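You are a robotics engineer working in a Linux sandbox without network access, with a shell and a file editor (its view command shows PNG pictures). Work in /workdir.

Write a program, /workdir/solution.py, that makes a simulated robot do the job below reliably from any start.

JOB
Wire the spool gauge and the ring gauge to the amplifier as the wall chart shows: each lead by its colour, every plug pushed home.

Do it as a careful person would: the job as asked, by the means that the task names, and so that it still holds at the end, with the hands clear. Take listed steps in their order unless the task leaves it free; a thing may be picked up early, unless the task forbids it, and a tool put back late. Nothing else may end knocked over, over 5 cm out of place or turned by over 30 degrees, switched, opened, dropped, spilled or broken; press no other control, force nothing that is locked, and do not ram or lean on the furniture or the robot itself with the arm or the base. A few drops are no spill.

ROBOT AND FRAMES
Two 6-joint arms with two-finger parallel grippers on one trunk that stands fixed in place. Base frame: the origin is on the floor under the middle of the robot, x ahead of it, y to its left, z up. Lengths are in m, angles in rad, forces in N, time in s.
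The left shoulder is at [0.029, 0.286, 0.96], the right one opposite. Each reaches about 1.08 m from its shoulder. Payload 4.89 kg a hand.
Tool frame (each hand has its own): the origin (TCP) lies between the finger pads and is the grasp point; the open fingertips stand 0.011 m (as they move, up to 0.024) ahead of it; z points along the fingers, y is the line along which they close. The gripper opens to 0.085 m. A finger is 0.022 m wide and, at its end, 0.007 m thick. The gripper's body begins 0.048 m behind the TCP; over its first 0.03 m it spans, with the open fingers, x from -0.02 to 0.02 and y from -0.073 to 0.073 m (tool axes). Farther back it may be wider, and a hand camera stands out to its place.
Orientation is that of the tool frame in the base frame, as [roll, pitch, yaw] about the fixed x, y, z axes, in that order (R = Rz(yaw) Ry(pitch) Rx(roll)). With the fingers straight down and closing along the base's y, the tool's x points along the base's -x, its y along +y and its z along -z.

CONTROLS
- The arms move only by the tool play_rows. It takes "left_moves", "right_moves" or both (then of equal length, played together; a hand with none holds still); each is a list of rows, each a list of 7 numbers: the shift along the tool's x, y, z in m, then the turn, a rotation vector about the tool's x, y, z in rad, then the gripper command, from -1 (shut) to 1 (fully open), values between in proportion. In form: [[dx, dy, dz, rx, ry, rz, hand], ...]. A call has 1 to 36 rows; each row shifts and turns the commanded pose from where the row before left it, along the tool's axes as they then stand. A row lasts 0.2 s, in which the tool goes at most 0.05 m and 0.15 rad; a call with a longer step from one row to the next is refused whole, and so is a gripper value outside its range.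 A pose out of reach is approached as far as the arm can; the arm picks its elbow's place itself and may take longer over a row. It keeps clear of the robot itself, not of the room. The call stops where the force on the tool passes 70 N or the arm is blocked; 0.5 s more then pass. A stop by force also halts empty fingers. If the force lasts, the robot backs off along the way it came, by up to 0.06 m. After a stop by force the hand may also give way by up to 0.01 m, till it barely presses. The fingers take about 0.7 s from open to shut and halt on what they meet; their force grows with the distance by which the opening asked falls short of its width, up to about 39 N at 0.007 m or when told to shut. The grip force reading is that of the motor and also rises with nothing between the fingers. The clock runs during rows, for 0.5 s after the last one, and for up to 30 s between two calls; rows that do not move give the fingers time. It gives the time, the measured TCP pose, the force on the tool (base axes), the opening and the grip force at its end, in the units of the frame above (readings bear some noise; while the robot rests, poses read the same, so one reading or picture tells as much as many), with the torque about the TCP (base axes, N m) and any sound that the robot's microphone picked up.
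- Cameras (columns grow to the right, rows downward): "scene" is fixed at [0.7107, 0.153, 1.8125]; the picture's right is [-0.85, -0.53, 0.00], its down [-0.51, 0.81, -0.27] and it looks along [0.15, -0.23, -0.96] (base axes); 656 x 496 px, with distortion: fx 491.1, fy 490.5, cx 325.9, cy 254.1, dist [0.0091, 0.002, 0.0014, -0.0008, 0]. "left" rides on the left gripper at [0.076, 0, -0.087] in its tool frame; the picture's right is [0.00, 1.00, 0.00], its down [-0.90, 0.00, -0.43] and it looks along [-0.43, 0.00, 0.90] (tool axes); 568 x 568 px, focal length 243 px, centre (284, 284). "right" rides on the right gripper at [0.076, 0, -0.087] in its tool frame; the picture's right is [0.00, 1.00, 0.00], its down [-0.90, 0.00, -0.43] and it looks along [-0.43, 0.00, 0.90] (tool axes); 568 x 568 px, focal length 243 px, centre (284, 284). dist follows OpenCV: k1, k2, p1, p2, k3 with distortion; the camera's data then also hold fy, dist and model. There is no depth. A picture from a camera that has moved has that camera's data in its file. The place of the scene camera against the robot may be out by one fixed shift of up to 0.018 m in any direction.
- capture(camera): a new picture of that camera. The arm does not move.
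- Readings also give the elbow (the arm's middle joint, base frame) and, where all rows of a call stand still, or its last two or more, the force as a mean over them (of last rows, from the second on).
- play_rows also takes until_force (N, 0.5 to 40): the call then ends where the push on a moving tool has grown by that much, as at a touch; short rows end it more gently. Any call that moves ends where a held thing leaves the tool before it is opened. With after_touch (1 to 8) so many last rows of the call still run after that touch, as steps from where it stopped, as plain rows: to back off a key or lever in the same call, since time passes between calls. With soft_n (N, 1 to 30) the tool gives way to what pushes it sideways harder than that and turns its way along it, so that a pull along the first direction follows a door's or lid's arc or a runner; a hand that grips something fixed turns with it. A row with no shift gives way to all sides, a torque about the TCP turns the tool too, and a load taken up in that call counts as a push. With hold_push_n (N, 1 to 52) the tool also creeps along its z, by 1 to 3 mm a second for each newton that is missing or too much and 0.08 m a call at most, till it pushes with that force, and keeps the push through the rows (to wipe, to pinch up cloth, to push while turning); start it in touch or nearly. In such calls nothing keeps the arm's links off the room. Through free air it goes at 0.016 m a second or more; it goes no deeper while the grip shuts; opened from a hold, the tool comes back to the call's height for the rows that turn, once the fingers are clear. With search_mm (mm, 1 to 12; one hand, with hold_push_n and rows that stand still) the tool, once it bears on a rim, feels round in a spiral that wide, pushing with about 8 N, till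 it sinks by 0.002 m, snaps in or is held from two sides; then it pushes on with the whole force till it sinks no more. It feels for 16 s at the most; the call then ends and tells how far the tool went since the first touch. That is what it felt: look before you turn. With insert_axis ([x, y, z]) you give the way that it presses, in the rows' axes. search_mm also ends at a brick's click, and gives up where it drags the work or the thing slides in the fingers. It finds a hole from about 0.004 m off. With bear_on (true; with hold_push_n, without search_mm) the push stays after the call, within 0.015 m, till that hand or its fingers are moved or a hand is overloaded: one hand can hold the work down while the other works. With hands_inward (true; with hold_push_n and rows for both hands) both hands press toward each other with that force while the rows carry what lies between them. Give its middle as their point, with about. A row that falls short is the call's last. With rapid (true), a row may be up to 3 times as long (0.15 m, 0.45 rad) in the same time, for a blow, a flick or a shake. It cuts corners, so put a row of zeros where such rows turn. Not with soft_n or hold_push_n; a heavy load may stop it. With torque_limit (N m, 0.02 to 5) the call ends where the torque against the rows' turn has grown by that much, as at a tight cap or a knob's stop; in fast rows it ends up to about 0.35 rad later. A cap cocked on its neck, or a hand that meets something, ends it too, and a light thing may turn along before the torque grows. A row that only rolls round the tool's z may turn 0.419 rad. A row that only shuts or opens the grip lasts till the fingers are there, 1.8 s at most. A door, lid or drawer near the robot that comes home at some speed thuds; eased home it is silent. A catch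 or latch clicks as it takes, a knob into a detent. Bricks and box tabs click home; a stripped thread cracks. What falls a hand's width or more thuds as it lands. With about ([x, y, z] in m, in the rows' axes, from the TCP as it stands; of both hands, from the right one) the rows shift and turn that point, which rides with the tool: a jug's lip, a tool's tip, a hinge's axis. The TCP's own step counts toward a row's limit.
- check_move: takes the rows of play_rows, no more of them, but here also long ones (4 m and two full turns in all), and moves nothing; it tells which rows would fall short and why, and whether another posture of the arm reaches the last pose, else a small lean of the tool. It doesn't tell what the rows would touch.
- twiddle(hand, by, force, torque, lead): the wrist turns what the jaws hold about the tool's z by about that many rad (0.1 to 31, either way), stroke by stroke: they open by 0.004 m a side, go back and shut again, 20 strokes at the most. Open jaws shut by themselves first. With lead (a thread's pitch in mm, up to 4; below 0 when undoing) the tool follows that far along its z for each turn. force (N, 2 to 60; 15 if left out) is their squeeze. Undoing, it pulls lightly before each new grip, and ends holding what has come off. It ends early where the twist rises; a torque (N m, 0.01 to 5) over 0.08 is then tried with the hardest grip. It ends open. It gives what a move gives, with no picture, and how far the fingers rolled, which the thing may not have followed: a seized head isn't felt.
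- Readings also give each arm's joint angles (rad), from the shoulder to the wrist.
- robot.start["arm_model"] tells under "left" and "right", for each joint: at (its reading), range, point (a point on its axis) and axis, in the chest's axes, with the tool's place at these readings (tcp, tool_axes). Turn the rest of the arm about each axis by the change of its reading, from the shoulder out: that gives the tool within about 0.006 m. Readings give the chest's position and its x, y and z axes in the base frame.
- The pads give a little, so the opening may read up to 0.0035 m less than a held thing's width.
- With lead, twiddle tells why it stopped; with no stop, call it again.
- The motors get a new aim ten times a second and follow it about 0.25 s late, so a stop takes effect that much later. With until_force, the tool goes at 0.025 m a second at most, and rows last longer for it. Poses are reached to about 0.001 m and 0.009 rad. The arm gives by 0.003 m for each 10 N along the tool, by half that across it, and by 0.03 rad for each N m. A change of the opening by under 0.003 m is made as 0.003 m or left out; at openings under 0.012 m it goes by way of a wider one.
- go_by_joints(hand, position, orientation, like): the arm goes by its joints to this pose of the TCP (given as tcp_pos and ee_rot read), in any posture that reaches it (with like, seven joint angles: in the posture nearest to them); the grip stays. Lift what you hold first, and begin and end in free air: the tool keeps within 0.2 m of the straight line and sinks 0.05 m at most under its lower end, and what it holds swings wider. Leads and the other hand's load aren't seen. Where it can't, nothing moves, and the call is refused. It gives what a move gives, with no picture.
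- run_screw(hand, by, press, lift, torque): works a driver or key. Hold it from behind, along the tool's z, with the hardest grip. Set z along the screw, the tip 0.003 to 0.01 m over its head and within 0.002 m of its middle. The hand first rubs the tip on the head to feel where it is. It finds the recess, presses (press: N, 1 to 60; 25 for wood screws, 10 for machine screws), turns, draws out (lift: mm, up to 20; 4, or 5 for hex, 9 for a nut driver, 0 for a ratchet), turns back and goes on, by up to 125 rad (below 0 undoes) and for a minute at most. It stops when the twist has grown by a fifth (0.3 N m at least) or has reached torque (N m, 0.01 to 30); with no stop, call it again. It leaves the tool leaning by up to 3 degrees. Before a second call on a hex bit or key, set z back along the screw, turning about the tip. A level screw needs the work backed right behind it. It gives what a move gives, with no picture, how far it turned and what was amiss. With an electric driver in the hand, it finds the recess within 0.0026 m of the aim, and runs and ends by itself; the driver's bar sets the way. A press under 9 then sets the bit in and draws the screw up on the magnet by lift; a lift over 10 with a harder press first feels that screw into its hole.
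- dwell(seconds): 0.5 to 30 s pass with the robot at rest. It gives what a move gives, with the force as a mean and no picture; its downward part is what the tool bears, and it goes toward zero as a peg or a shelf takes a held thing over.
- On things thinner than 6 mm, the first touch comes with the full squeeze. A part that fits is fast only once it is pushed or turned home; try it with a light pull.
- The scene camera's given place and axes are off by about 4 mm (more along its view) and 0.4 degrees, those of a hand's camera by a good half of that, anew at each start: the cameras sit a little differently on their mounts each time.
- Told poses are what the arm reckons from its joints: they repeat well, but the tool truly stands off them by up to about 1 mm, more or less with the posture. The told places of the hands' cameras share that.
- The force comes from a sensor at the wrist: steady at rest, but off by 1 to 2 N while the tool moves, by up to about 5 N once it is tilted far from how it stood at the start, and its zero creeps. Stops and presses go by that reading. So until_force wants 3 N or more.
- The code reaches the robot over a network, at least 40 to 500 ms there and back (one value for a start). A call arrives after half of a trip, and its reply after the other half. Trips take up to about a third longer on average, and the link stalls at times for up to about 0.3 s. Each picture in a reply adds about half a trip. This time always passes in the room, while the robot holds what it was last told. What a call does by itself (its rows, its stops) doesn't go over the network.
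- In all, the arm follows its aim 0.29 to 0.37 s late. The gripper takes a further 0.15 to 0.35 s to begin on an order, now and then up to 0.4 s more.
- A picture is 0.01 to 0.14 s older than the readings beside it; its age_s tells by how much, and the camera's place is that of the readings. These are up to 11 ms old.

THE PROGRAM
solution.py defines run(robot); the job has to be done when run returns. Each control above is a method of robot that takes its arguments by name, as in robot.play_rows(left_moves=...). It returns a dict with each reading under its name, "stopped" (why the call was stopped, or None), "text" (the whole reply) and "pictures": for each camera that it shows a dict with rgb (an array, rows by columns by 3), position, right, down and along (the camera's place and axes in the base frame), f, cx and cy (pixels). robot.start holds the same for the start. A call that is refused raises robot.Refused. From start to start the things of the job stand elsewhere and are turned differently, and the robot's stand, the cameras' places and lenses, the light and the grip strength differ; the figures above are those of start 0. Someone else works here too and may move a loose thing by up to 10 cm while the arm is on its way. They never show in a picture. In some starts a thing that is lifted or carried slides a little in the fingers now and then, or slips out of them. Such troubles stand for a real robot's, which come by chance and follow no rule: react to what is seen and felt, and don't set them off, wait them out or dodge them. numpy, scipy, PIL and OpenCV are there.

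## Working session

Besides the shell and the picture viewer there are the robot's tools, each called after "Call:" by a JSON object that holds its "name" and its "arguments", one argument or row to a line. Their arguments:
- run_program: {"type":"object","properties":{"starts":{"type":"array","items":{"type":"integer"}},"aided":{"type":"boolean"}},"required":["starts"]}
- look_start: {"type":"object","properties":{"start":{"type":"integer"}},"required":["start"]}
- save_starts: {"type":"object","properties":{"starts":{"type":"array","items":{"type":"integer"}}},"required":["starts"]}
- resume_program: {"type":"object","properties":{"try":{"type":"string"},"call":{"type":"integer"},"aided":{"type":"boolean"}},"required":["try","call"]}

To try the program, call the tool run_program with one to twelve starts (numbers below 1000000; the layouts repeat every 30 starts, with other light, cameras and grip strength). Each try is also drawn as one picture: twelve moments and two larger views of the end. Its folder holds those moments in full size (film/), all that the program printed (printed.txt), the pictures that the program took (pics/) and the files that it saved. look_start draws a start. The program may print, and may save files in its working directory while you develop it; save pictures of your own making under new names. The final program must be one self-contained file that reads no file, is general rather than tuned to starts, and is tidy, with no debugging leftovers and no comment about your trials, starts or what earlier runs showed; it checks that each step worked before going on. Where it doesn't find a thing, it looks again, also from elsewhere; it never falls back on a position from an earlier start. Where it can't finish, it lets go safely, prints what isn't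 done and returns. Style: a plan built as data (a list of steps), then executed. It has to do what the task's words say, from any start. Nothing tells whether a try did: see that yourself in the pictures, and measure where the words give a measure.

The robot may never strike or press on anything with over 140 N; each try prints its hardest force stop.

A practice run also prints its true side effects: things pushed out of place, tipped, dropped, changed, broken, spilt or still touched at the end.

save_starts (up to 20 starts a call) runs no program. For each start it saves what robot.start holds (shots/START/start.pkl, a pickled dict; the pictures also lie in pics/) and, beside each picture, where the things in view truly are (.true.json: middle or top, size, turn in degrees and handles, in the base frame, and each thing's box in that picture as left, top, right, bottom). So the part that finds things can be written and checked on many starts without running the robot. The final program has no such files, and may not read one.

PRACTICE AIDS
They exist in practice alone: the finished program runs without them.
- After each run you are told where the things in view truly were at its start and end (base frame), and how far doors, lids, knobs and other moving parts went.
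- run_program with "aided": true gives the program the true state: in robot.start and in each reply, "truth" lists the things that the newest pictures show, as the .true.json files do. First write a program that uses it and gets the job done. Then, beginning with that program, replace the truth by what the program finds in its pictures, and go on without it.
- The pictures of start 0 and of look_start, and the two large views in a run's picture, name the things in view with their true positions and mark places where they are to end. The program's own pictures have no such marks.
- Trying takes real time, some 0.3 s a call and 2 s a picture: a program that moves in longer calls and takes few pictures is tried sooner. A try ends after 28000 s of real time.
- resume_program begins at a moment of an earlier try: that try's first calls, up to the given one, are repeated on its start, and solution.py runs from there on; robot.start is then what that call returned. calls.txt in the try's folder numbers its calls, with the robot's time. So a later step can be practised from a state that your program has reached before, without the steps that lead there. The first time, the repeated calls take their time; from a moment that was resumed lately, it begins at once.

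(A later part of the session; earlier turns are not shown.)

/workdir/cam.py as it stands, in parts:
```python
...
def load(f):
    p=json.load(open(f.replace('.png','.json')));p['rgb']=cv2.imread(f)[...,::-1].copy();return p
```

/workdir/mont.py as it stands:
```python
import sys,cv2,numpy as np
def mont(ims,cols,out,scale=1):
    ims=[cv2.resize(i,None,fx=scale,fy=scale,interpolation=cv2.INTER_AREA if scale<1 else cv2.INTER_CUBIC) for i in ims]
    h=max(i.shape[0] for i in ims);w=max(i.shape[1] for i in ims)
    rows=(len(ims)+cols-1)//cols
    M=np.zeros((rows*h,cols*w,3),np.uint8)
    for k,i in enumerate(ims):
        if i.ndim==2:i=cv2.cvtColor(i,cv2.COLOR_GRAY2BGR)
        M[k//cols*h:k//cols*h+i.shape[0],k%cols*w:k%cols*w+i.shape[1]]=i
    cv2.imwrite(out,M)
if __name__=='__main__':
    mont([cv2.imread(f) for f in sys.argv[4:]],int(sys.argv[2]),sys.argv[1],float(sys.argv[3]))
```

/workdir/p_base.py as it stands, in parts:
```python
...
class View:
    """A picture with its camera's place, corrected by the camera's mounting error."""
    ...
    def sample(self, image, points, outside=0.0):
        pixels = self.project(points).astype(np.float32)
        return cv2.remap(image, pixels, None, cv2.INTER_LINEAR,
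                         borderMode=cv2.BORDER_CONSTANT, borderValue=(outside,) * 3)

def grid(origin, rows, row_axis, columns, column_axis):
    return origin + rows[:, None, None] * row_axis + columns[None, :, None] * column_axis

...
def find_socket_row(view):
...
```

```bash
cd /workdir; cat > mosaic.py <<'EOF'
import sys,pickle,numpy as np,cv2
from p_base import *
from mont import mont
def mosaic(L,cell=0.0005):
    row=[e for e in L if 'row' in e][0]['row']
    P=grid(np.array([row[0]+0.0,row[1]+0.37,0.743]),np.arange(0,0.36,cell),np.array([-1.,0,0]),np.arange(0,0.70,cell),np.array([0,-1.,0]))
    best=np.full(P.shape[:2],-1.);out=np.zeros(P.shape,np.float32)
    for e in L:
        if e['tag']!='over':continue
        v=View(e['pic'],e['mount']);im=v.sample(v.rgb,P)
        d=P-v.position;w=1/np.linalg.norm(d,axis=-1)
        m=w>best;out[m]=im[m];best[m]=w[m]
    return out[...,::-1].clip(0,255).astype(np.uint8)
if __name__=='__main__':
    for s in sys.argv[1:]:
        cv2.imwrite(f'tmp/mos{s}.png',mosaic(pickle.load(open(f'runs/009_start{s}/log.pkl','rb'))))
EOF
python mosaic.py 2 3 4 5 6 8 9 12 13 15 16 17; python mont.py tmp/a.png 1 1 tmp/mos2.png tmp/mos3.png
```

```text
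(no output)
```

View /workdir/tmp/a.png

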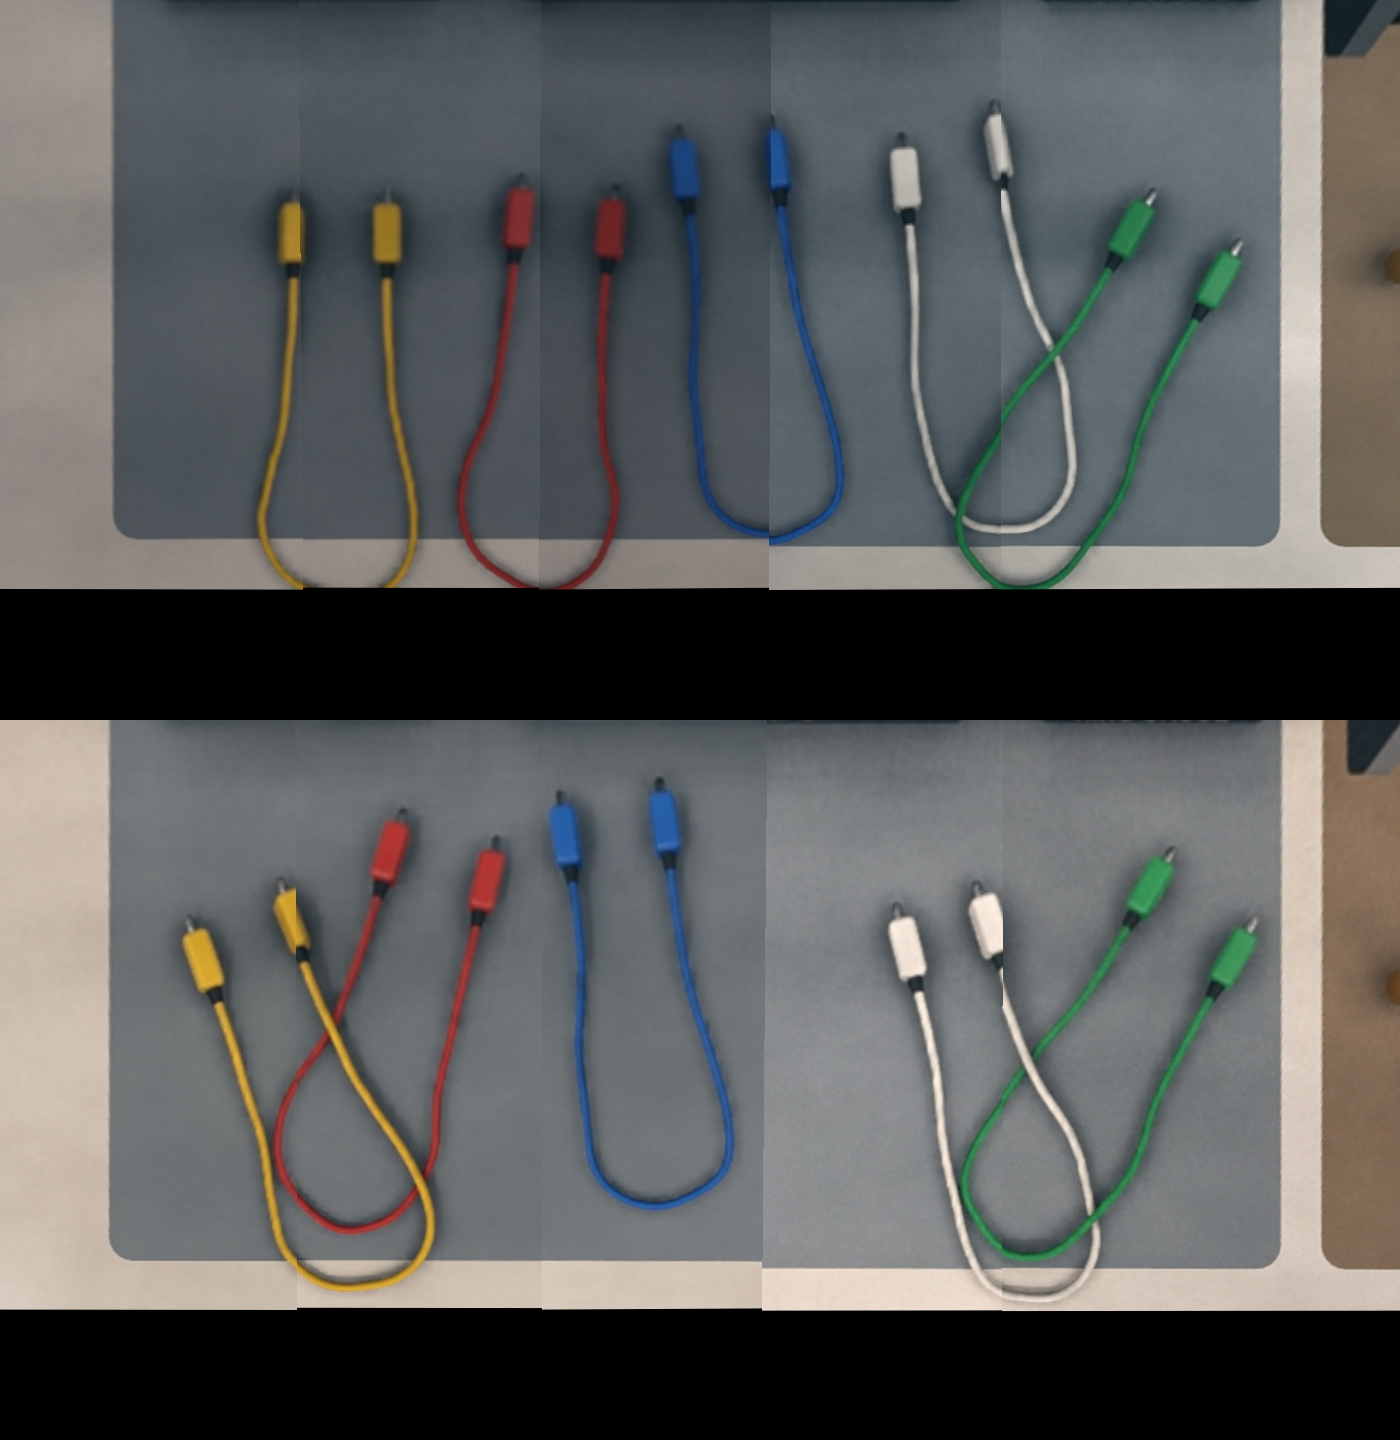

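```bash
cd /workdir; python - <<'EOF'
import cv2
from mont import mont
mont([cv2.imread(f'tmp/mos{s}.png')[60:600,80:1350] for s in (4,5,6,8,9,12,13,15,16,17)],2,'tmp/a.png',0.72)
EOF
```

```text
(no output)
```

View /workdir/tmp/a.png

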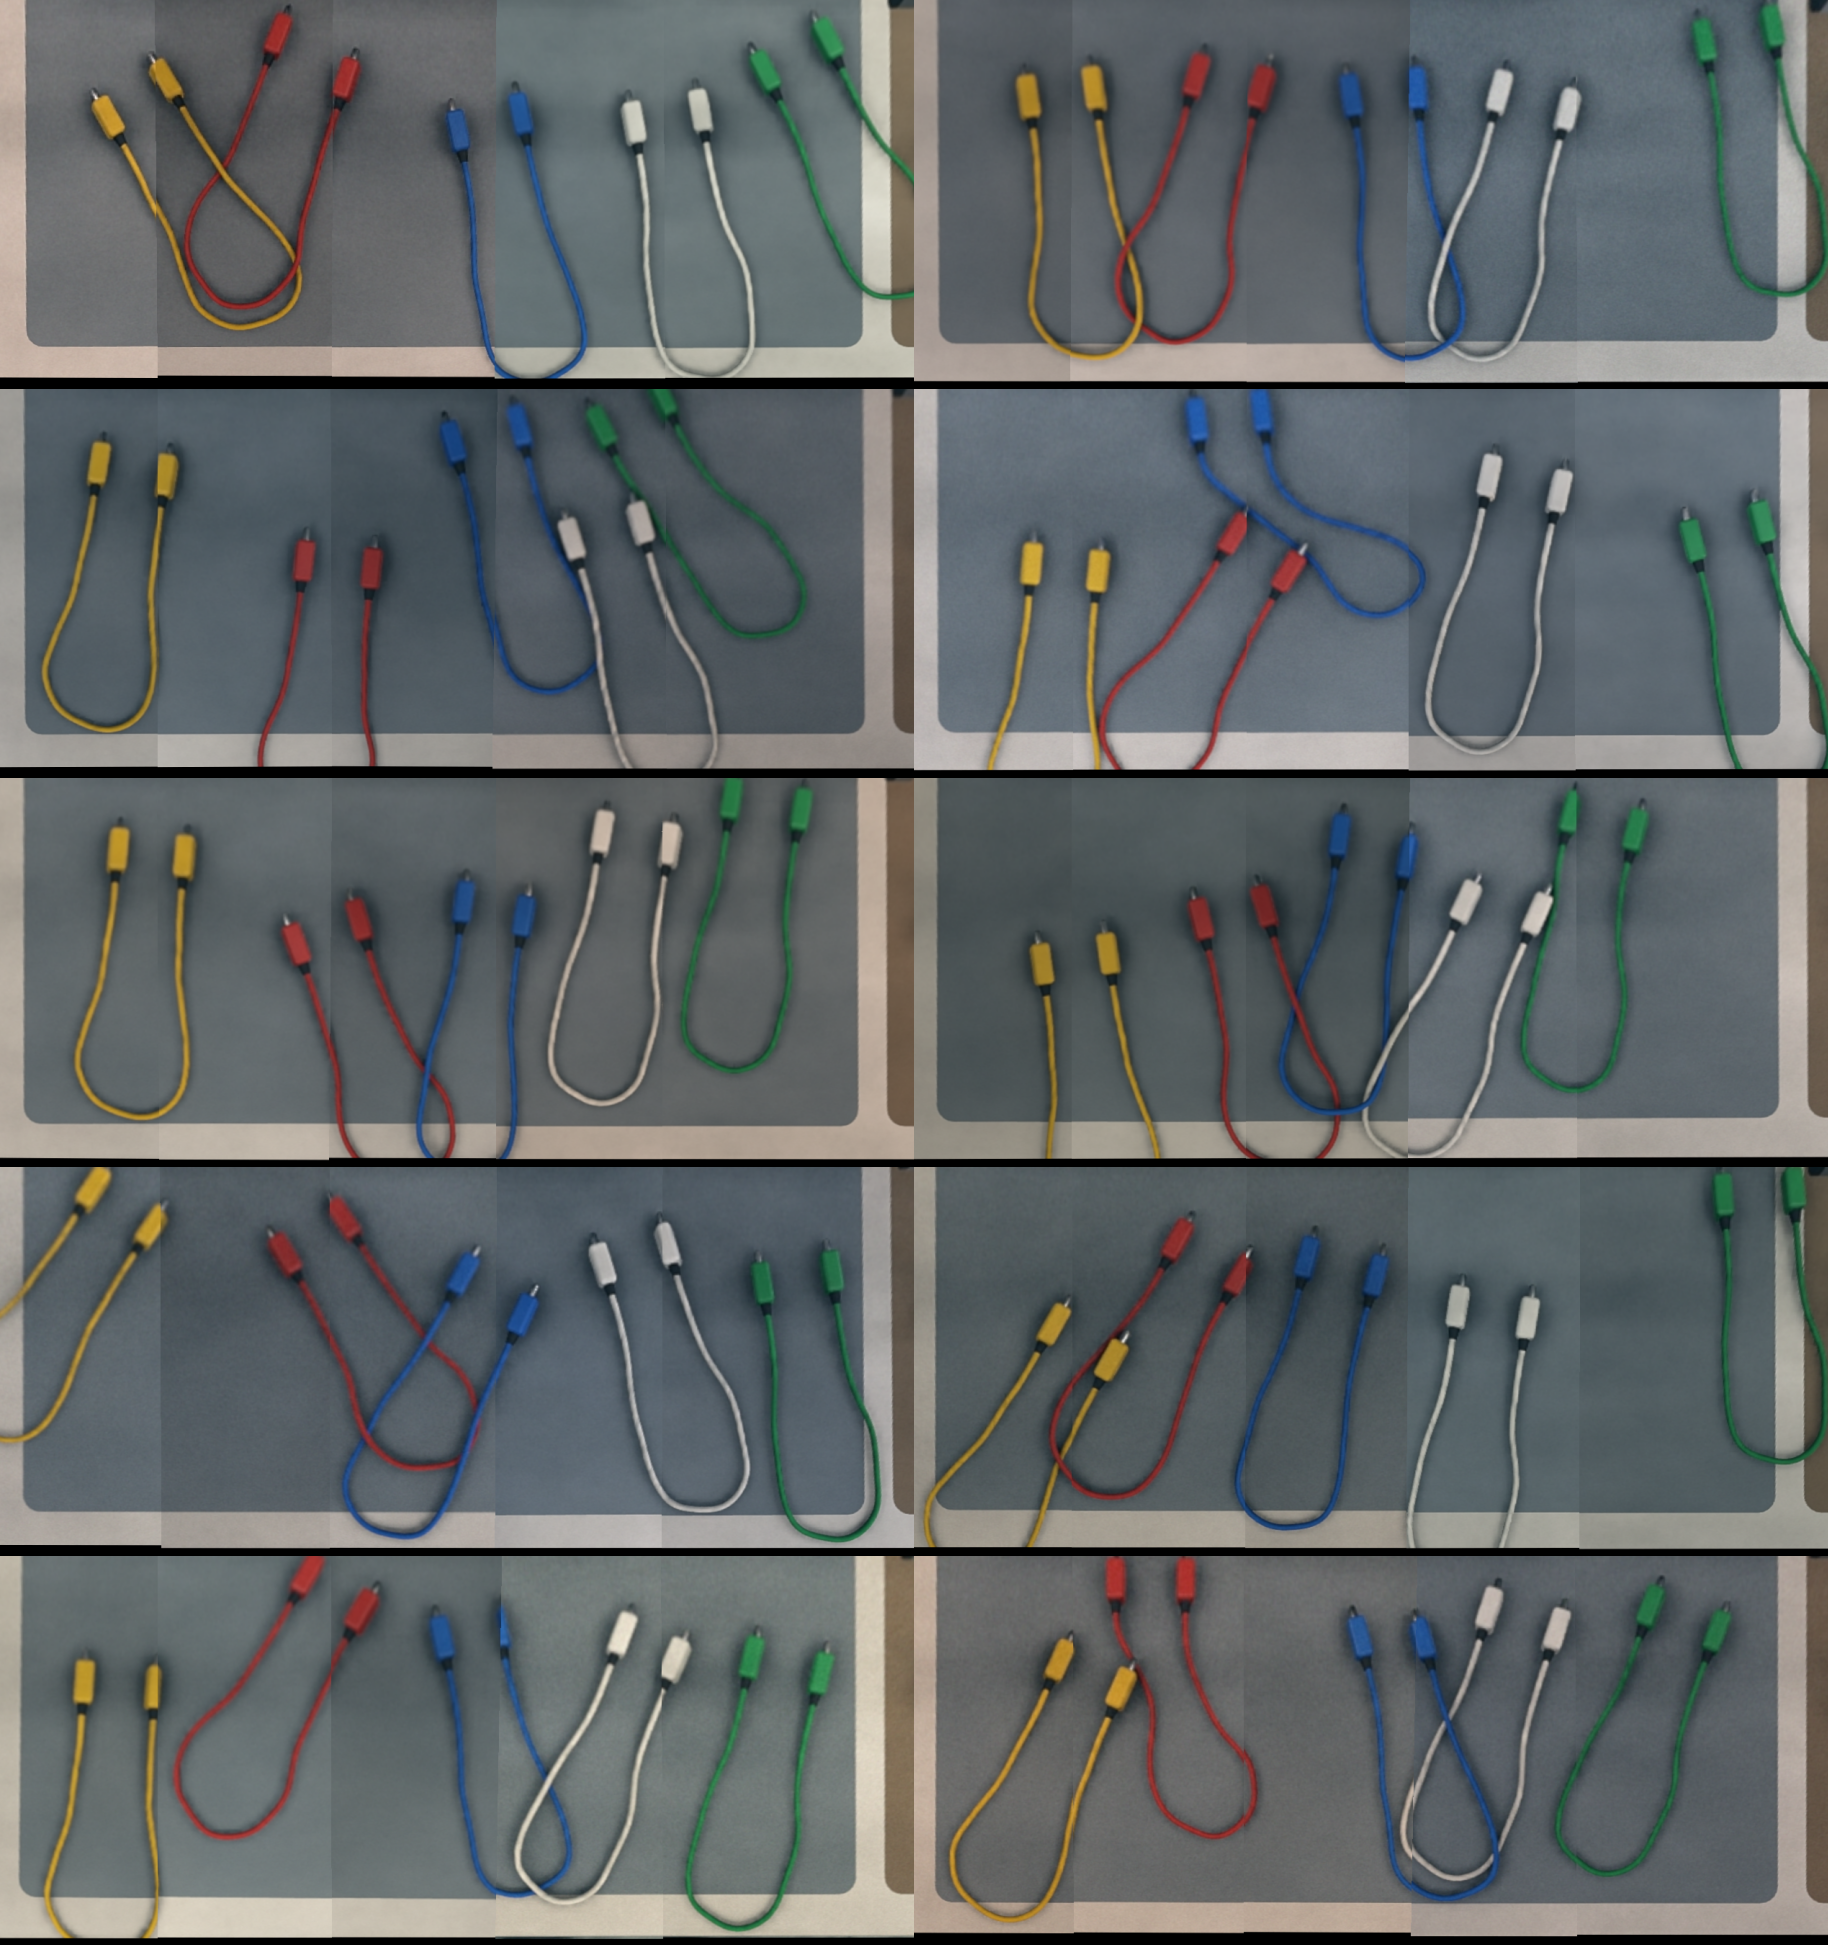

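```bash
cd /workdir; python - <<'EOF'
import pickle,glob,numpy as np,cv2
from p_base import *
np.set_printoptions(precision=2,suppress=True,linewidth=200)
import collections
S=collections.defaultdict(list)
for f in sorted(glob.glob('runs/009*/log.pkl')):
    L=pickle.load(open(f,'rb'));row=L[0]['row']
    for e in L:
        if e['tag']!='over':continue
        v=View(e['pic'],e['mount'])
        P=grid(row[:3]*[1,1,0]+[0,0,0.74],np.arange(-0.24,-0.03,0.003),np.array([1.,0,0]),np.arange(-0.24,0.3,0.003),np.array([0,1.,0]))
        im=v.sample(v.rgb,P,np.nan);near=np.abs(P[...,1]-e['tcp'][1])<0.15
        mat=np.nanmedian(im[near],0);S['mat'].append(mat)
        for t in e['truth']:
            if t['name'].endswith('plug') and abs(t['centre'][1]-e['tcp'][1])<0.15:
                c=v.sample(v.rgb,np.array(t['centre'])[None,None]+[0,0,0.003])[0,0]
                S[t['name']].append(np.log(np.maximum(c,1)/mat))
        if e['tcp'][1]-row[1]>0.25:
            S['table'].append(np.log(v.sample(v.rgb,(row[:3]*[1,1,0]+[-0.15,0.38,0.74])[None,None])[0,0]/mat))
        if e['tcp'][1]-row[1]<-0.15:
            S['brown'].append(np.log(v.sample(v.rgb,(row[:3]*[1,1,0]+[-0.23,-0.31,0.74])[None,None])[0,0]/mat))
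for k,a in S.items():
    a=np.array(a);print(k,len(a),np.percentile(a,[3,50,97],axis=0).tolist().__repr__()[:0],*np.percentile(a,[3,50,97],axis=0))
print(e['truth'][0], e['truth'][-1])
print(e['pic'].keys())
EOF
```

```text
mat 60  [72.41 81.14 84.11] [ 90.32  98.1  102.12] [113.39 121.17 120.75]
yellow plug 50  [ 0.55  0.27 -0.94] [ 0.7   0.39 -0.8 ] [ 0.8   0.48 -0.55]
red plug 59  [ 0.35 -0.79 -0.87] [ 0.51 -0.66 -0.74] [ 0.6  -0.41 -0.49]
table 12  [0.57 0.46 0.37] [0.62 0.49 0.4 ] [0.7  0.57 0.48]
blue plug 61  [-1.58 -0.56  0.03] [-0.95 -0.16  0.35] [-0.66 -0.08  0.42]
white plug 61  [0.57 0.46 0.37] [0.74 0.62 0.52] [0.82 0.69 0.59]
green plug 38  [-1.03  0.07 -0.46] [-0.79  0.22 -0.33] [-0.42  0.31 -0.17]
brown 12  [-0.5  -0.47 -0.73] [ 0.16 -0.08 -0.31] [ 0.23 -0.01 -0.23]
{'name': 'yellow lead', 'centre': [0.658, 0.291, 0.743], 'corners': [[0.592, 0.269, 0.742], [0.744, 0.259, 0.746], [0.748, 0.307, 0.746], [0.602, 0.324, 0.742]], 'top_z': 0.746} {'name': 'brass end stop', 'centre': [0.72, -0.275, 0.758], 'size': [0.017, 0.017, 0.036], 'yaw': -90.0, 'tilt': 0, 'foot_top_z': [0.74, 0.776]}
dict_keys(['position', 'right', 'down', 'along', 'f', 'cx', 'cy', 'age_s', 'rgb'])
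```

```bash
cd /workdir; python - <<'EOF'
import pickle,numpy as np,cv2
from mont import mont
L=pickle.load(open('runs/008_start0/log.pkl','rb'))
print([e['tag'] for e in L])
ims=[e['pic']['rgb'][170:420,184:384,::-1] for e in L if e['tag'].split()[0] in('pre','grasped','held','in','after')][:10]
mont(ims,5,'tmp/a.png',1.8)
EOF
```

```text
['survey', 'cal', 'cal', 'cal', 'cal', 'cal', 'cal', 'cal', 'cal', 'cal', 'cal', 'cal', 'cal', 'over', 'pre blue', 'grasped blue', 'held blue', 'in blue', 'after blue', 'over', 'pre blue', 'grasped blue', 'held blue', 'in blue', 'after blue', 'over', 'pre red', 'grasped red', 'held red', 'in red', 'after red', 'over', 'pre red', 'grasped red', 'held red', 'in red', 'after red', 'over', 'pre yellow', 'grasped yellow', 'held yellow', 'in yellow', 'after yellow', 'over', 'pre yellow', 'grasped yellow', 'held yellow', 'in yellow', 'after yellow', 'over', 'over', 'pre green', 'grasped green', 'held green', 'in green', 'after green', 'over', 'pre green', 'grasped green', 'over', 'pre white', 'grasped white', 'held white', 'in white', 'after white', 'over', 'pre white', 'grasped white', 'held white', 'in white', 'after white', 'over']
```

View /workdir/tmp/a.png

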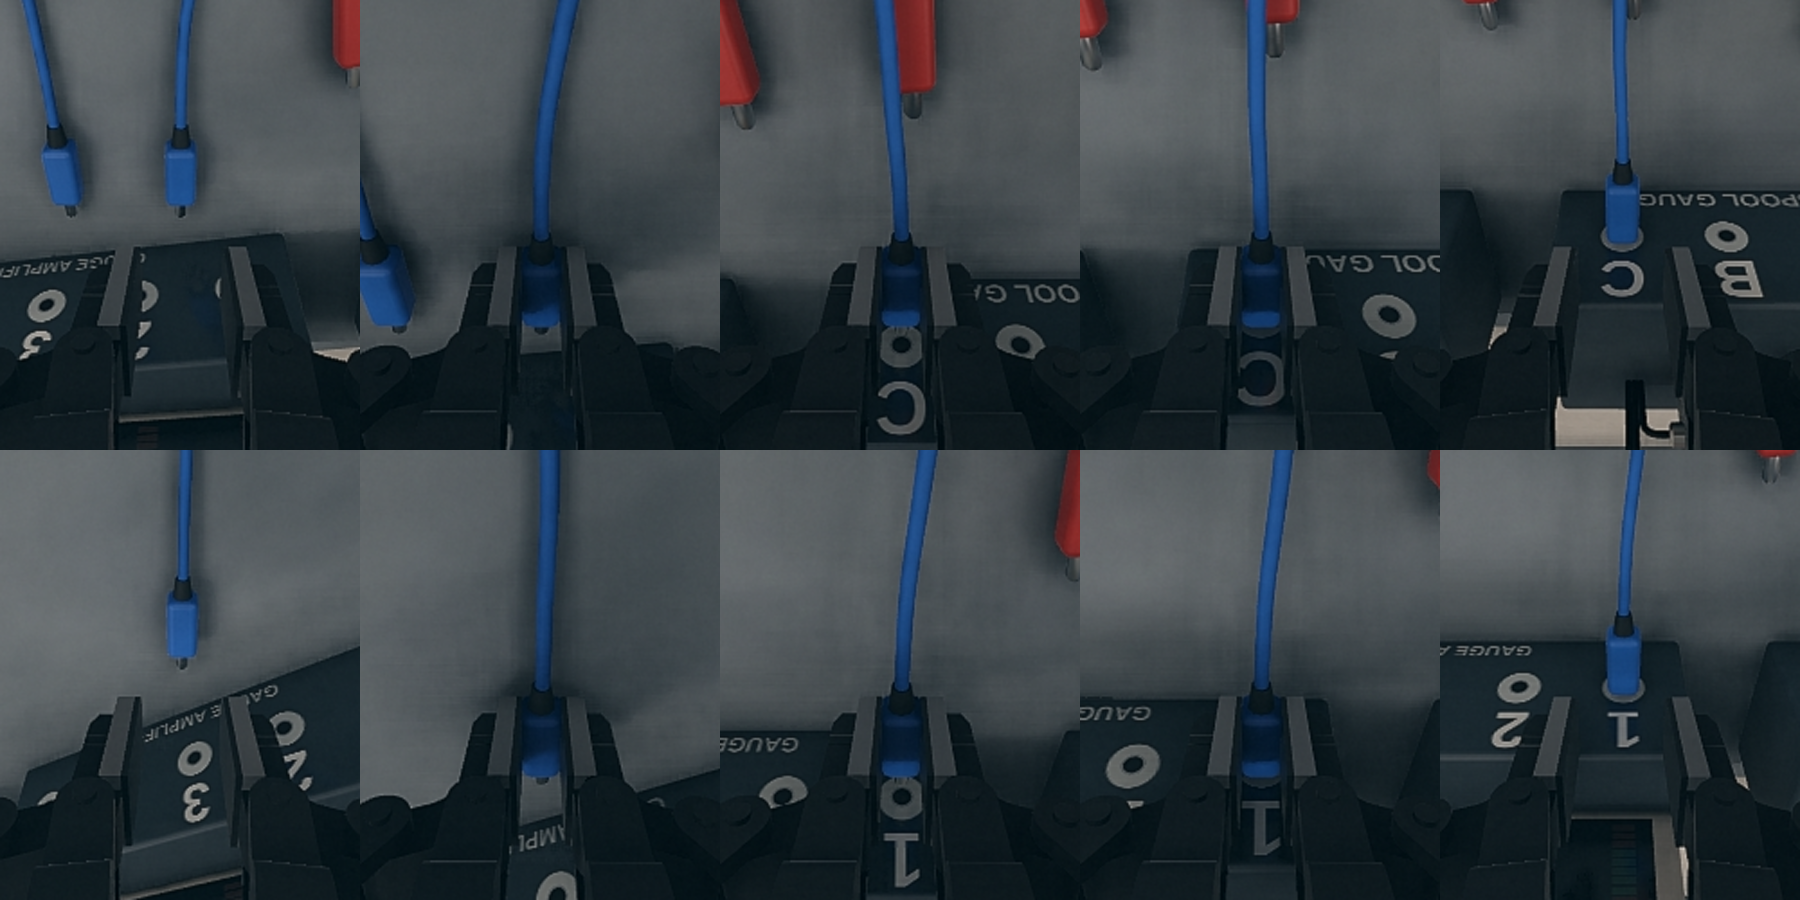

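```bash
cd /workdir; cat > p_see.py <<'EOF'

SOCKET_HEIGHT = 0.032
PLUG_WIDTH, BODY_LENGTH, PIN_LENGTH = 0.012, 0.026, 0.010
HUES = {"red": (1.0, 0.31, 0.29), "yellow": (1.0, 0.73, 0.22), "green": (0.36, 1.0, 0.58), "blue": (0.27, 0.6, 1.0)}


def heading(yaw):
    return np.stack([np.cos(yaw), np.sin(yaw), np.zeros_like(yaw)], -1)


def chroma(rgb):
    """How far colours lie from grey, whatever their brightness."""
    return rgb / (np.mean(rgb, -1, keepdims=True) + 1e-6) - 1


def colour_shares(rgb, ground):
    """For each lead colour, how much of each pixel has it; ground is the brightness around the pixel."""
    tone = chroma(rgb + 4)
    strength = np.linalg.norm(tone, axis=-1) + 1e-6
    shares = {}
    for colour, hue in HUES.items():
        pure = chroma(np.array(hue, np.float32))
        along = tone @ pure / np.linalg.norm(pure)
        shares[colour] = (np.clip((along / np.linalg.norm(pure) - 0.25) / 0.45, 0, 1)
                          * np.clip((along / strength - 0.85) / 0.08, 0, 1))
    shares["white"] = np.clip((rgb.mean(-1) / ground - 1.15) / 0.35, 0, 1) * np.clip((0.35 - strength) / 0.1, 0, 1)
    return shares


def patch(along, across):
    """Points a millimetre or two apart on a rectangle, given by its ranges along and across a plug."""
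    spans = [np.linspace(low, high, int((high - low) / 0.0015) + 1) for low, high in (along, across)]
    return np.stack(np.meshgrid(*spans), -1).reshape(-1, 2)


def both_sides(points):
    return np.concatenate([points, points * [1, -1]])


BODY = patch((-0.012, 0.012), (-0.005, 0.005))
FLANKS = both_sides(patch((-0.012, 0.012), (0.009, 0.012)))
NOSE = patch((0.019, 0.022), (-0.005, 0.005))
BOOT = patch((-0.0205, -0.0175), (-0.001, 0.001))
TAIL = patch((-0.030, -0.025), (-0.001, 0.001))


class Scan:
    """A square of the table as seen from straight above, sorted into the leads' colours."""
    CELL = 0.001

    def __init__(self, view, tint, centre, half_size):
        span = np.arange(-half_size, half_size, self.CELL)
        self.corner = centre[:2] - half_size
        self.points = grid(centre, span, np.array([1.0, 0, 0]), span, np.array([0, 1.0, 0]))
        rgb = view.sample(view.rgb, self.points) / tint
        self.seen = rgb.mean(-1) > 0
        grey = np.clip(rgb.mean(-1), 0, 255)
        ground = np.maximum(cv2.medianBlur(grey.astype(np.uint8), 35), 10)
        self.shares = colour_shares(rgb, ground)
        self.dark = np.clip((0.9 - grey / ground) / 0.3, 0, 1) * self.seen

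    def mean(self, image, poses, points):
        """The image's mean over points that are laid out round each pose (x, y, yaw)."""
        poses = np.atleast_2d(poses)
        spots = (poses[:, :1] + 1j * poses[:, 1:2]) + np.exp(1j * poses[:, 2:]) * (points @ [1, 1j])
        cells = (np.array([spots.real, spots.imag]) - self.corner[:, None, None]) / self.CELL
        return ndimage.map_coordinates(image, cells, order=1).mean(1)

    def plug_scores(self, colour, poses):
        own = self.shares[colour]
        return (0.6 * self.mean(own, poses, BODY) - 0.3 * self.mean(own, poses, FLANKS)
                - 0.2 * self.mean(own, poses, NOSE) + 0.2 * self.mean(own, poses, TAIL)
                + 0.2 * self.mean(self.dark - own, poses, BOOT))

    def centred(self, colour, pose):
        """Moves a pose to the middle and the long axis of the coloured body under it."""
        window = patch((-0.020, 0.020), (-0.0105, 0.0105))
        solid = cv2.morphologyEx(self.shares[colour].astype(np.float32), cv2.MORPH_OPEN, disc(7))
        for _ in range(3):
            spots = pose[0] + 1j * pose[1] + np.exp(1j * pose[2]) * (window @ [1, 1j])
            weights = self.mean(solid, np.stack([spots.real, spots.imag, 0 * spots.real], 1), np.zeros((1, 2))) + 1e-9
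            middle = np.average(spots, weights=weights)
            spread = np.average(((spots - middle) * np.exp(-1j * pose[2])) ** 2, weights=weights)
            pose = np.array([middle.real, middle.imag, pose[2] + np.angle(spread) / 2])
        return pose

    def plugs(self, colour):
        """The poses of the plugs of this colour, the surest first."""
        filled = cv2.filter2D(self.shares[colour].astype(np.float32), -1, disc(9) / disc(9).sum())
        places = self.points[::2, ::2][filled[::2, ::2] > 0.62][:1500, :2]
        poses = np.array([[*place, yaw] for place in places for yaw in np.radians(np.arange(-180, 180, 10))])
        found = []
        scores = self.plug_scores(colour, poses) if len(poses) else np.zeros(1)
        while scores.max() > 0.55:
            pose = poses[scores.argmax()]
            found.append((scores.max(), pose, self.centred(colour, pose)))
            scores[np.linalg.norm(poses[:, :2] - pose[:2], axis=1) < 0.012] = 0
        return found


def disc(size):
    return cv2.getStructuringElement(cv2.MORPH_ELLIPSE, (size, size))
EOF
cat p_base.py p_see.py > lib.py
cat > t_see.py <<'EOF'
import pickle,glob,sys,time
from lib import *
np.set_printoptions(precision=2,suppress=True,linewidth=200)
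def tint(v,row):
    P=grid(row[:3]*[1,1,0]+[0,0,0.74],np.arange(-0.24,-0.03,0.003),np.array([1.,0,0]),np.arange(-0.24,0.3,0.003),np.array([0,1.,0]))
    m=np.nanmedian(v.sample(v.rgb,P,np.nan),(0,1));return m/m.mean()
E={'over':[],'pre':[]};FP=[];MISS=[]
for f in sorted(sum([glob.glob(a+'/log.pkl') for a in sys.argv[1:]],[])):
    L=pickle.load(open(f,'rb'));row=find_socket_row(View(L[0]['pic']))[1] if 'row' not in L[0] else L[0]['row']
    for k,e in enumerate(L):
        tag=e['tag'].split()[0]
        if tag not in E:continue
        v=View(e['pic'],e['mount']);T=tint(v,row)
        c=np.array([row[0]-0.14,e['tcp'][1],0.746]) if tag=='over' else np.array([*e['tcp'][:2],0.746])
        h=0.17 if tag=='over' else 0.06
        t0=time.time();s=Scan(v,T,c,h)
        for col in ['red','yellow','blue','green','white']:
            if tag=='pre' and col!=e['tag'].split()[1]:continue
            tr=[np.array([*t['centre'],np.radians(t['yaw']-90)]) for t in e['truth'] if t['name']==col+' plug']
            F=[p for p in s.plugs(col) if p[1][0]<row[0]-0.012]
            for sc,p0,p in F:
                d=[np.linalg.norm(p[:2]-t[:2]) for t in tr]
                if not d or min(d)>0.012: FP.append((f,k,col,round(sc,2),p));continue
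                t=tr[np.argmin(d)]
                if tag=='pre' and np.abs(t[:2]-c[:2]).max()>0.02:continue
                w=lambda a:np.degrees((a+np.pi)%(2*np.pi)-np.pi)
                er=[sc,*(p[:2]-t[:2])*1000,w(p[2]-t[3]),*(p0[:2]-t[:2])*1000,w(p0[2]-t[3]),t[2]]
                E[tag].append(er)
                if abs(er[3])>15:print('yaw',f,k,col,np.array(er))
            for t in tr:
                if t[2]<0.76 and np.abs(t[:2]-c[:2]).max()<h-0.035 and not any(np.linalg.norm(p[2][:2]-t[:2])<0.012 for p in F):MISS.append((f,k,col,t))
for k,a in E.items():
    if a:print(k,len(a),'\n',np.percentile(a,[0,5,50,95,100],axis=0))
print('FP',len(FP),*FP[:20],sep='\n');print('MISS',len(MISS),*MISS[:20],sep='\n')
EOF
time python t_see.py 'runs/009*'; time python t_see.py 'runs/008*'
```

```text
yaw runs/009_start12/log.pkl 1 red [   0.59   -2.26   -1.62  178.59  -37.    -10.1  -174.      0.75]
yaw runs/009_start12/log.pkl 1 yellow [   0.6    -7.32   -2.52  150.36  -37.     -7.1  -168.      0.75]
yaw runs/009_start12/log.pkl 2 yellow [   0.59   -7.83   -1.05  162.46  -37.     -6.3  -168.      0.75]
yaw runs/009_start15/log.pkl 1 yellow [   0.6    -6.3     3.1   161.39  -33.     17.9  -171.      0.75]
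yaw runs/009_start15/log.pkl 2 yellow [   0.57   -6.47    3.28  161.31  -33.     17.3  -171.      0.75]
yaw runs/009_start15/log.pkl 2 blue [   0.55   -4.38    0.82  178.45  -38.      9.3  -165.      0.75]
yaw runs/009_start15/log.pkl 4 blue [   0.56   -7.38    2.46 -176.59  -38.     11.3   165.      0.75]
yaw runs/009_start16/log.pkl 1 yellow [   0.58   -6.48   -4.82  179.78  -39.     -2.9  -176.      0.75]
yaw runs/009_start17/log.pkl 1 yellow [  0.57  -4.86   3.95 -21.83 -32.    17.4  174.     0.75]
yaw runs/009_start17/log.pkl 2 yellow [   0.57    0.77    1.26 -179.81  -32.     14.9  -176.      0.75]
yaw runs/009_start17/log.pkl 3 yellow [   0.62   -8.07    4.09 -178.2   -32.     14.9   164.      0.75]
yaw runs/009_start17/log.pkl 4 blue [   0.56   -0.78   -1.91 -179.34  -33.    -10.9  -176.      0.75]
yaw runs/009_start17/log.pkl 5 blue [  0.61  -0.99  -4.37 173.95 -37.   -11.   164.     0.75]
yaw runs/009_start2/log.pkl 1 yellow [  0.61   0.5    0.05 179.76 -34.     1.9  170.     0.75]
yaw runs/009_start2/log.pkl 2 yellow [   0.62   -2.17    0.54 -179.68  -34.      1.6   170.      0.75]
yaw runs/009_start2/log.pkl 4 green [ 0.73 -3.74  3.03 15.48  0.    2.2   9.    0.75]
yaw runs/009_start3/log.pkl 2 blue [  0.56  -4.17  -4.73 177.3  -32.    -8.1  172.     0.75]
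yaw runs/009_start3/log.pkl 4 blue [   0.56   -4.76   -2.17 -164.45  -38.     -5.8   162.      0.75]
yaw runs/009_start4/log.pkl 2 blue [   0.59   -5.01    1.13  175.82  -37.     -6.4  -162.      0.75]
yaw runs/009_start4/log.pkl 5 blue [   0.57   -6.     -0.48 -148.19  -38.     -7.5   168.      0.75]
yaw runs/009_start5/log.pkl 1 yellow [   0.62   -6.05   -1.43  179.7   -35.     -6.1  -168.      0.75]
yaw runs/009_start6/log.pkl 1 yellow [   0.61   -8.66    1.21   89.54  -36.      4.3  -171.      0.75]
yaw runs/009_start6/log.pkl 3 blue [  0.57  -8.65  -0.97 177.18 -36.    -6.   167.     0.75]
yaw runs/009_start6/log.pkl 3 green [  0.65   0.48   5.12 -21.44   0.     5.   -16.     0.75]
yaw runs/009_start8/log.pkl 1 red [ 0.61 -4.36  6.26 18.39  3.    4.3  11.    0.75]
yaw runs/009_start8/log.pkl 1 yellow [   0.59   -6.64    0.98 -179.72  -37.      2.3  -175.      0.75]
yaw runs/009_start8/log.pkl 1 yellow [   0.57   -4.71    0.66  176.11  -38.      4.3  -174.      0.75]
yaw runs/009_start8/log.pkl 2 yellow [   0.58   -5.57    1.98 -178.71  -37.      5.    165.      0.75]
yaw runs/009_start8/log.pkl 2 yellow [   0.58   -5.29    1.77  178.99  -38.      5.   -174.      0.75]
yaw runs/009_start8/log.pkl 4 blue [   0.62   -2.54    3.23 -173.22  -36.     -1.   -177.      0.75]
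yaw runs/009_start8/log.pkl 4 green [   0.62   -3.14   -2.17  170.85  -38.    -11.   -165.      0.75]
yaw runs/009_start9/log.pkl 1 yellow [  0.58  -9.62  -1.31 177.99 -35.     1.3  175.     0.75]
yaw runs/009_start9/log.pkl 2 blue [   0.58   -9.9     0.15  172.04  -36.      2.7  -163.      0.75]
over 338 
 [[   0.55   -9.9   -11.26 -179.81  -39.    -20.4  -180.      0.75]
 [   0.59   -5.63   -4.83   -7.05  -36.     -6.41 -165.      0.75]
 [   0.94   -0.4    -0.39   -0.23    0.     -0.1     0.      0.75]
 [   0.99    3.      2.98  152.      4.      4.22    7.      0.75]
 [   1.      4.86    6.26  179.78    6.     17.9   175.      0.75]]
FP
126
('runs/009_start12/log.pkl', 1, 'yellow', np.float32(0.57), array([ 0.65,  0.24, -2.97]))
('runs/009_start12/log.pkl', 2, 'yellow', np.float32(0.6), array([ 0.66,  0.19, -3.14]))
('runs/009_start12/log.pkl', 3, 'yellow', np.float32(0.62), array([ 0.66,  0.19, -2.93]))
('runs/009_start12/log.pkl', 4, 'white', np.float32(0.57), array([ 0.69, -0.08,  2.79]))
('runs/009_start12/log.pkl', 5, 'yellow', np.float32(0.7), array([ 0.73, -0.34,  2.07]))
('runs/009_start12/log.pkl', 5, 'white', np.float32(0.58), array([ 0.69, -0.08,  2.62]))
('runs/009_start12/log.pkl', 5, 'white', np.float32(0.56), array([ 0.7 , -0.03,  2.79]))
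('runs/009_start13/log.pkl', 1, 'red', np.float32(0.59), array([ 0.72,  0.17, -2.99]))
('runs/009_start13/log.pkl', 1, 'yellow', np.float32(0.57), array([0.76, 0.29, 2.57]))
('runs/009_start13/log.pkl', 1, 'yellow', np.float32(0.57), array([0.77, 0.34, 2.55]))
('runs/009_start13/log.pkl', 2, 'yellow', np.float32(0.64), array([0.77, 0.34, 2.58]))
('runs/009_start13/log.pkl', 2, 'yellow', np.float32(0.61), array([0.74, 0.3 , 2.62]))
('runs/009_start13/log.pkl', 2, 'white', np.float32(0.6), array([0.57, 0.1 , 0.88]))
('runs/009_start13/log.pkl', 2, 'white', np.float32(0.56), array([ 0.58,  0.11, -1.51]))
('runs/009_start13/log.pkl', 3, 'white', np.float32(0.6), array([ 0.58,  0.11, -1.58]))
('runs/009_start13/log.pkl', 3, 'white', np.float32(0.58), array([0.58, 0.11, 1.53]))
('runs/009_start13/log.pkl', 4, 'white', np.float32(0.73), array([ 0.57,  0.11, -1.16]))
('runs/009_start13/log.pkl', 4, 'white', np.float32(0.6), array([0.57, 0.12, 2.04]))
('runs/009_start13/log.pkl', 5, 'yellow', np.float32(0.79), array([ 0.72, -0.29,  2.02]))
('runs/009_start13/log.pkl', 5, 'white', np.float32(0.72), array([ 0.58, -0.19,  1.48]))
MISS
0
yaw runs/008_start0/log.pkl 25 yellow [   0.59   -3.25    1.53 -176.02  -34.      9.8   166.      0.75]
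yaw runs/008_start0/log.pkl 49 yellow [ 0.87  4.42 -2.37 91.32  9.   -2.7  98.    0.75]
yaw runs/008_start17/log.pkl 13 yellow [   0.59   -6.45    2.66 -142.78  -34.     14.4   174.      0.75]
yaw runs/008_start17/log.pkl 13 blue [   0.59   -3.81   -1.73  177.5   -35.    -10.6  -165.      0.75]
yaw runs/008_start17/log.pkl 19 blue [  0.57  -2.92   2.88 177.53 -23.    27.7  169.     0.75]
yaw runs/008_start17/log.pkl 25 yellow [ 0.8  -4.89  3.17 19.24  0.    0.1   4.    0.75]
yaw runs/008_start17/log.pkl 25 yellow [   0.59   -5.96    3.36 -163.27  -34.     14.1   174.      0.75]
yaw runs/008_start17/log.pkl 28 yellow [   0.62   -9.37    3.43 -178.44  -35.     12.4  -166.      0.75]
yaw runs/008_start17/log.pkl 28 yellow [  0.58  -3.54   0.68 178.62 -34.    14.4  175.     0.75]
yaw runs/008_start17/log.pkl 37 blue [   0.6    -3.55    2.4  -172.66  -21.      1.1   179.      0.77]
yaw runs/008_start17/log.pkl 43 yellow [   0.62    6.17    7.99 -177.2   -21.      7.3  -180.      0.77]
yaw runs/008_start17/log.pkl 43 blue [   0.61  -11.71    0.54 -173.19  -19.      1.3   179.      0.77]
yaw runs/008_start23/log.pkl 25 red [  0.97  -3.55   5.38 -21.84   2.    -0.1   -2.     0.75]
yaw runs/008_start23/log.pkl 25 red [  0.67   0.96  -4.66 175.24 -17.    -6.1  170.     0.75]
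yaw runs/008_start23/log.pkl 25 red [  0.59  -2.26   4.39 -23.74  14.    -4.1  -32.     0.75]
yaw runs/008_start23/log.pkl 25 yellow [  0.61  -6.5    3.09 148.87 -33.    18.9  170.     0.75]
yaw runs/008_start23/log.pkl 26 red [  0.68   3.32  -5.71 174.99 -15.2   -5.9  160.     0.75]
yaw runs/008_start23/log.pkl 26 red [  0.64   6.79  -9.3  -26.29   0.8   -3.9    0.     0.75]
yaw runs/008_start23/log.pkl 37 yellow [   0.57   -1.33    1.02  178.22  -34.     17.3  -172.      0.75]
yaw runs/008_start23/log.pkl 49 red [ 0.74  4.93  2.09 23.73  0.    1.3  23.    0.75]
yaw runs/008_start23/log.pkl 49 yellow [   0.62    3.73    8.91 -174.63  -20.      9.3  -180.      0.77]
yaw runs/008_start3/log.pkl 31 yellow [  0.95  -6.23   4.9  -19.91   3.     3.9    0.     0.75]
yaw runs/008_start3/log.pkl 31 yellow [   0.7    -0.16   -3.49 -158.12  -12.    -10.1   176.      0.75]
yaw runs/008_start3/log.pkl 31 yellow [   0.59   -7.87   -7.83 -152.28  -36.     -2.1   156.      0.75]
yaw runs/008_start3/log.pkl 31 blue [  0.56   0.76   9.92 160.23 -14.    12.9  163.     0.77]
yaw runs/008_start3/log.pkl 37 yellow [  0.89  -3.24   4.32 -26.66   1.     1.6    1.     0.75]
yaw runs/008_start3/log.pkl 37 yellow [  0.83   5.19  -2.03 -19.61   2.     3.6    6.     0.75]
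yaw runs/008_start3/log.pkl 37 yellow [   0.63    3.05   -5.11  141.89  -14.    -24.4  -144.      0.75]
yaw runs/008_start3/log.pkl 37 yellow [  0.63   5.16  -3.15 154.64 -10.     3.6  126.     0.75]
yaw runs/008_start3/log.pkl 37 yellow [   0.58   -6.69   -0.26 -171.73  -36.     -2.4   166.      0.75]
yaw runs/008_start3/log.pkl 37 yellow [  0.56   9.87  -4.22 -22.46  14.     1.6   46.     0.75]
yaw runs/008_start3/log.pkl 37 blue [  0.59  -2.38  11.65 159.3  -14.    15.6  153.     0.77]
yaw runs/008_start3/log.pkl 38 yellow [  0.83   8.33  -3.57 -21.85   3.     2.2    6.     0.75]
yaw runs/008_start3/log.pkl 38 yellow [   0.63    6.89   -4.29  152.28  -15.    -23.8  -144.      0.75]
yaw runs/008_start3/log.pkl 49 yellow [   0.94    2.4    -2.14 -171.18    3.     -0.6  -171.      0.75]
yaw runs/008_start3/log.pkl 49 yellow [   0.91    0.72   -0.8   175.97    0.     -0.6  -177.      0.75]
yaw runs/008_start3/log.pkl 49 yellow [  0.62   0.12   0.64 151.54  12.     3.4  113.     0.75]
yaw runs/008_start3/log.pkl 49 yellow [   0.62    4.2    -8.29 -120.02   -5.    -10.6   -71.      0.75]
yaw runs/008_start3/log.pkl 49 yellow [  0.62  -3.47   0.18  82.53  -2.   -12.6   73.     0.75]
yaw runs/008_start3/log.pkl 62 white [  0.94   2.97  -0.44 -15.44   0.     0.3   -1.     0.75]
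yaw runs/008_start3/log.pkl 62 white [  0.57   3.61  -0.56 -16.57  12.     0.3  -41.     0.75]
yaw runs/008_start3/log.pkl 63 white [  0.93   4.22  -0.35 -15.     1.1    1.    -1.     0.75]
yaw runs/008_start3/log.pkl 63 white [  0.56   4.56  -0.44 -15.41  13.1    5.    39.     0.75]
yaw runs/008_start3/log.pkl 65 green [   0.87    4.25    0.97 -108.26    7.      1.3  -108.      0.75]
yaw runs/008_start3/log.pkl 65 white [  0.61  -0.13   6.58 -68.01  -1.     0.3  -38.     0.75]
yaw runs/008_start3/log.pkl 66 white [   0.61    1.23   -0.44 -179.73  -11.2     2.2   120.      0.75]
over 175 
 [[   0.55  -11.71   -8.29 -178.44  -36.    -24.4  -180.      0.75]
 [   0.59   -4.13   -2.61 -159.67  -33.3    -2.98  -82.1     0.75]
 [   0.92    0.59    0.11    0.17    1.      0.1     0.      0.75]
 [   0.98    4.21    3.69  152.47    6.     10.58  166.9     0.75]
 [   0.99    9.87   11.65  178.62   14.     27.7   179.      0.77]]
pre 43 
 [[   0.56   -0.46   -9.3  -179.73  -15.2   -23.8  -144.      0.75]
 [   0.62   -0.04   -4.22  -21.21  -10.13   -5.7    -4.9     0.75]
 [   0.94    2.25   -0.54   -0.5     1.4    -1.      0.      0.75]
 [   0.99    6.88    1.42    2.36    4.55    2.15   35.7     0.75]
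 [   1.      9.19    1.73  174.99   21.      5.    160.      0.75]]
FP
194
('runs/008_start0/log.pkl', 13, 'yellow', np.float32(0.59), array([0.72, 0.22, 2.95]))
('runs/008_start0/log.pkl', 13, 'white', np.float32(0.65), array([ 0.58,  0.06, -1.54]))
('runs/008_start0/log.pkl', 13, 'white', np.float32(0.64), array([0.58, 0.14, 1.52]))
('runs/008_start0/log.pkl', 13, 'white', np.float32(0.6), array([ 0.58, -0.06, -1.58]))
('runs/008_start0/log.pkl', 13, 'white', np.float32(0.6), array([0.58, 0.24, 1.56]))
('runs/008_start0/log.pkl', 19, 'yellow', np.float32(0.61), array([0.72, 0.22, 2.94]))
('runs/008_start0/log.pkl', 19, 'white', np.float32(0.64), array([ 0.58,  0.06, -1.54]))
('runs/008_start0/log.pkl', 19, 'white', np.float32(0.62), array([0.58, 0.13, 1.51]))
('runs/008_start0/log.pkl', 19, 'white', np.float32(0.6), array([ 0.58, -0.06, -1.57]))
('runs/008_start0/log.pkl', 19, 'white', np.float32(0.6), array([0.58, 0.24, 1.56]))
('runs/008_start0/log.pkl', 25, 'white', np.float32(0.61), array([ 0.58,  0.06, -1.53]))
('runs/008_start0/log.pkl', 25, 'white', np.float32(0.6), array([0.58, 0.14, 1.51]))
('runs/008_start0/log.pkl', 25, 'white', np.float32(0.6), array([ 0.58, -0.06, -1.57]))
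('runs/008_start0/log.pkl', 25, 'white', np.float32(0.6), array([0.58, 0.24, 1.55]))
('runs/008_start0/log.pkl', 31, 'red', np.float32(0.57), array([0.65, 0.23, 1.05]))
('runs/008_start0/log.pkl', 31, 'yellow', np.float32(0.61), array([0.76, 0.26, 2.92]))
('runs/008_start0/log.pkl', 31, 'white', np.float32(0.6), array([ 0.58, -0.05, -1.58]))
('runs/008_start0/log.pkl', 31, 'white', np.float32(0.6), array([0.58, 0.24, 1.57]))
('runs/008_start0/log.pkl', 37, 'red', np.float32(0.61), array([ 0.85,  0.23, -2.13]))
('runs/008_start0/log.pkl', 37, 'yellow', np.float32(0.61), array([0.72, 0.22, 2.95]))
MISS
11
('runs/008_start0/log.pkl', 19, 'red', array([0.75, 0.14, 0.75, 0.07]))
('runs/008_start0/log.pkl', 25, 'red', array([0.75, 0.14, 0.75, 0.07]))
('runs/008_start0/log.pkl', 26, 'red', array([0.75, 0.14, 0.75, 0.07]))
('runs/008_start23/log.pkl', 19, 'red', array([0.75, 0.07, 0.75, 0.  ]))
('runs/008_start23/log.pkl', 31, 'red', array([0.82, 0.17, 0.75, 0.1 ]))
('runs/008_start23/log.pkl', 62, 'white', array([ 0.78, -0.18,  0.75,  0.23]))
('runs/008_start3/log.pkl', 26, 'red', array([ 0.78,  0.28,  0.75, -0.3 ]))
('runs/008_start3/log.pkl', 31, 'blue', array([ 0.84,  0.21,  0.75, -1.26]))
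('runs/008_start3/log.pkl', 37, 'blue', array([ 0.84,  0.21,  0.75, -1.26]))
('runs/008_start3/log.pkl', 62, 'white', array([0.77, 0.02, 0.75, 0.3 ]))
('runs/008_start3/log.pkl', 63, 'white', array([0.77, 0.02, 0.75, 0.3 ]))
real	0m19.945s
user	0m18.905s
sys	0m1.239s

real	0m34.233s
user	0m30.932s
sys	0m3.503s
```

```bash
cd /workdir; python - <<'EOF'
import pickle,glob
from lib import *
from mont import mont
ims=[]
for f in sorted(glob.glob('runs/008*/log.pkl')):
    L=pickle.load(open(f,'rb'))
    n=0
    for e in L:
        if e['tag'].split()[0] not in('grasped',):continue
        v=View(e['pic'],e['mount'])
        for t in e['truth']:
            if t['name'].endswith('plug') and t['centre'][2]<0.747:
                c=np.array(t['centre']);d=c-v.position
                if np.linalg.norm(d[:2])<0.045 and len(ims)<10:
                    y=np.radians(t['yaw']-90)
                    P=grid(c,np.arange(0.035,-0.035,-0.0002),heading(y),np.arange(0.015,-0.015,-0.0002),heading(y+np.pi/2))
                    im=(v.sample(v.rgb,P)[...,::-1]*1.4).clip(0,255).astype(np.uint8).copy()
                    for k in range(0,350,25): im[k,:10 if k!=175 else 25]=255
                    ims.append(im);print(d.round(3),t['size'])
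mont(ims,10,'tmp/a.png',1.2)
EOF
```

```text
[ 0.034  0.002 -0.096] [0.012, 0.012, 0.046]
[ 0.032  0.001 -0.097] [0.012, 0.012, 0.046]
[ 0.018  0.019 -0.097] [0.012, 0.012, 0.046]
[-0.027 -0.02  -0.088] [0.012, 0.012, 0.046]
```

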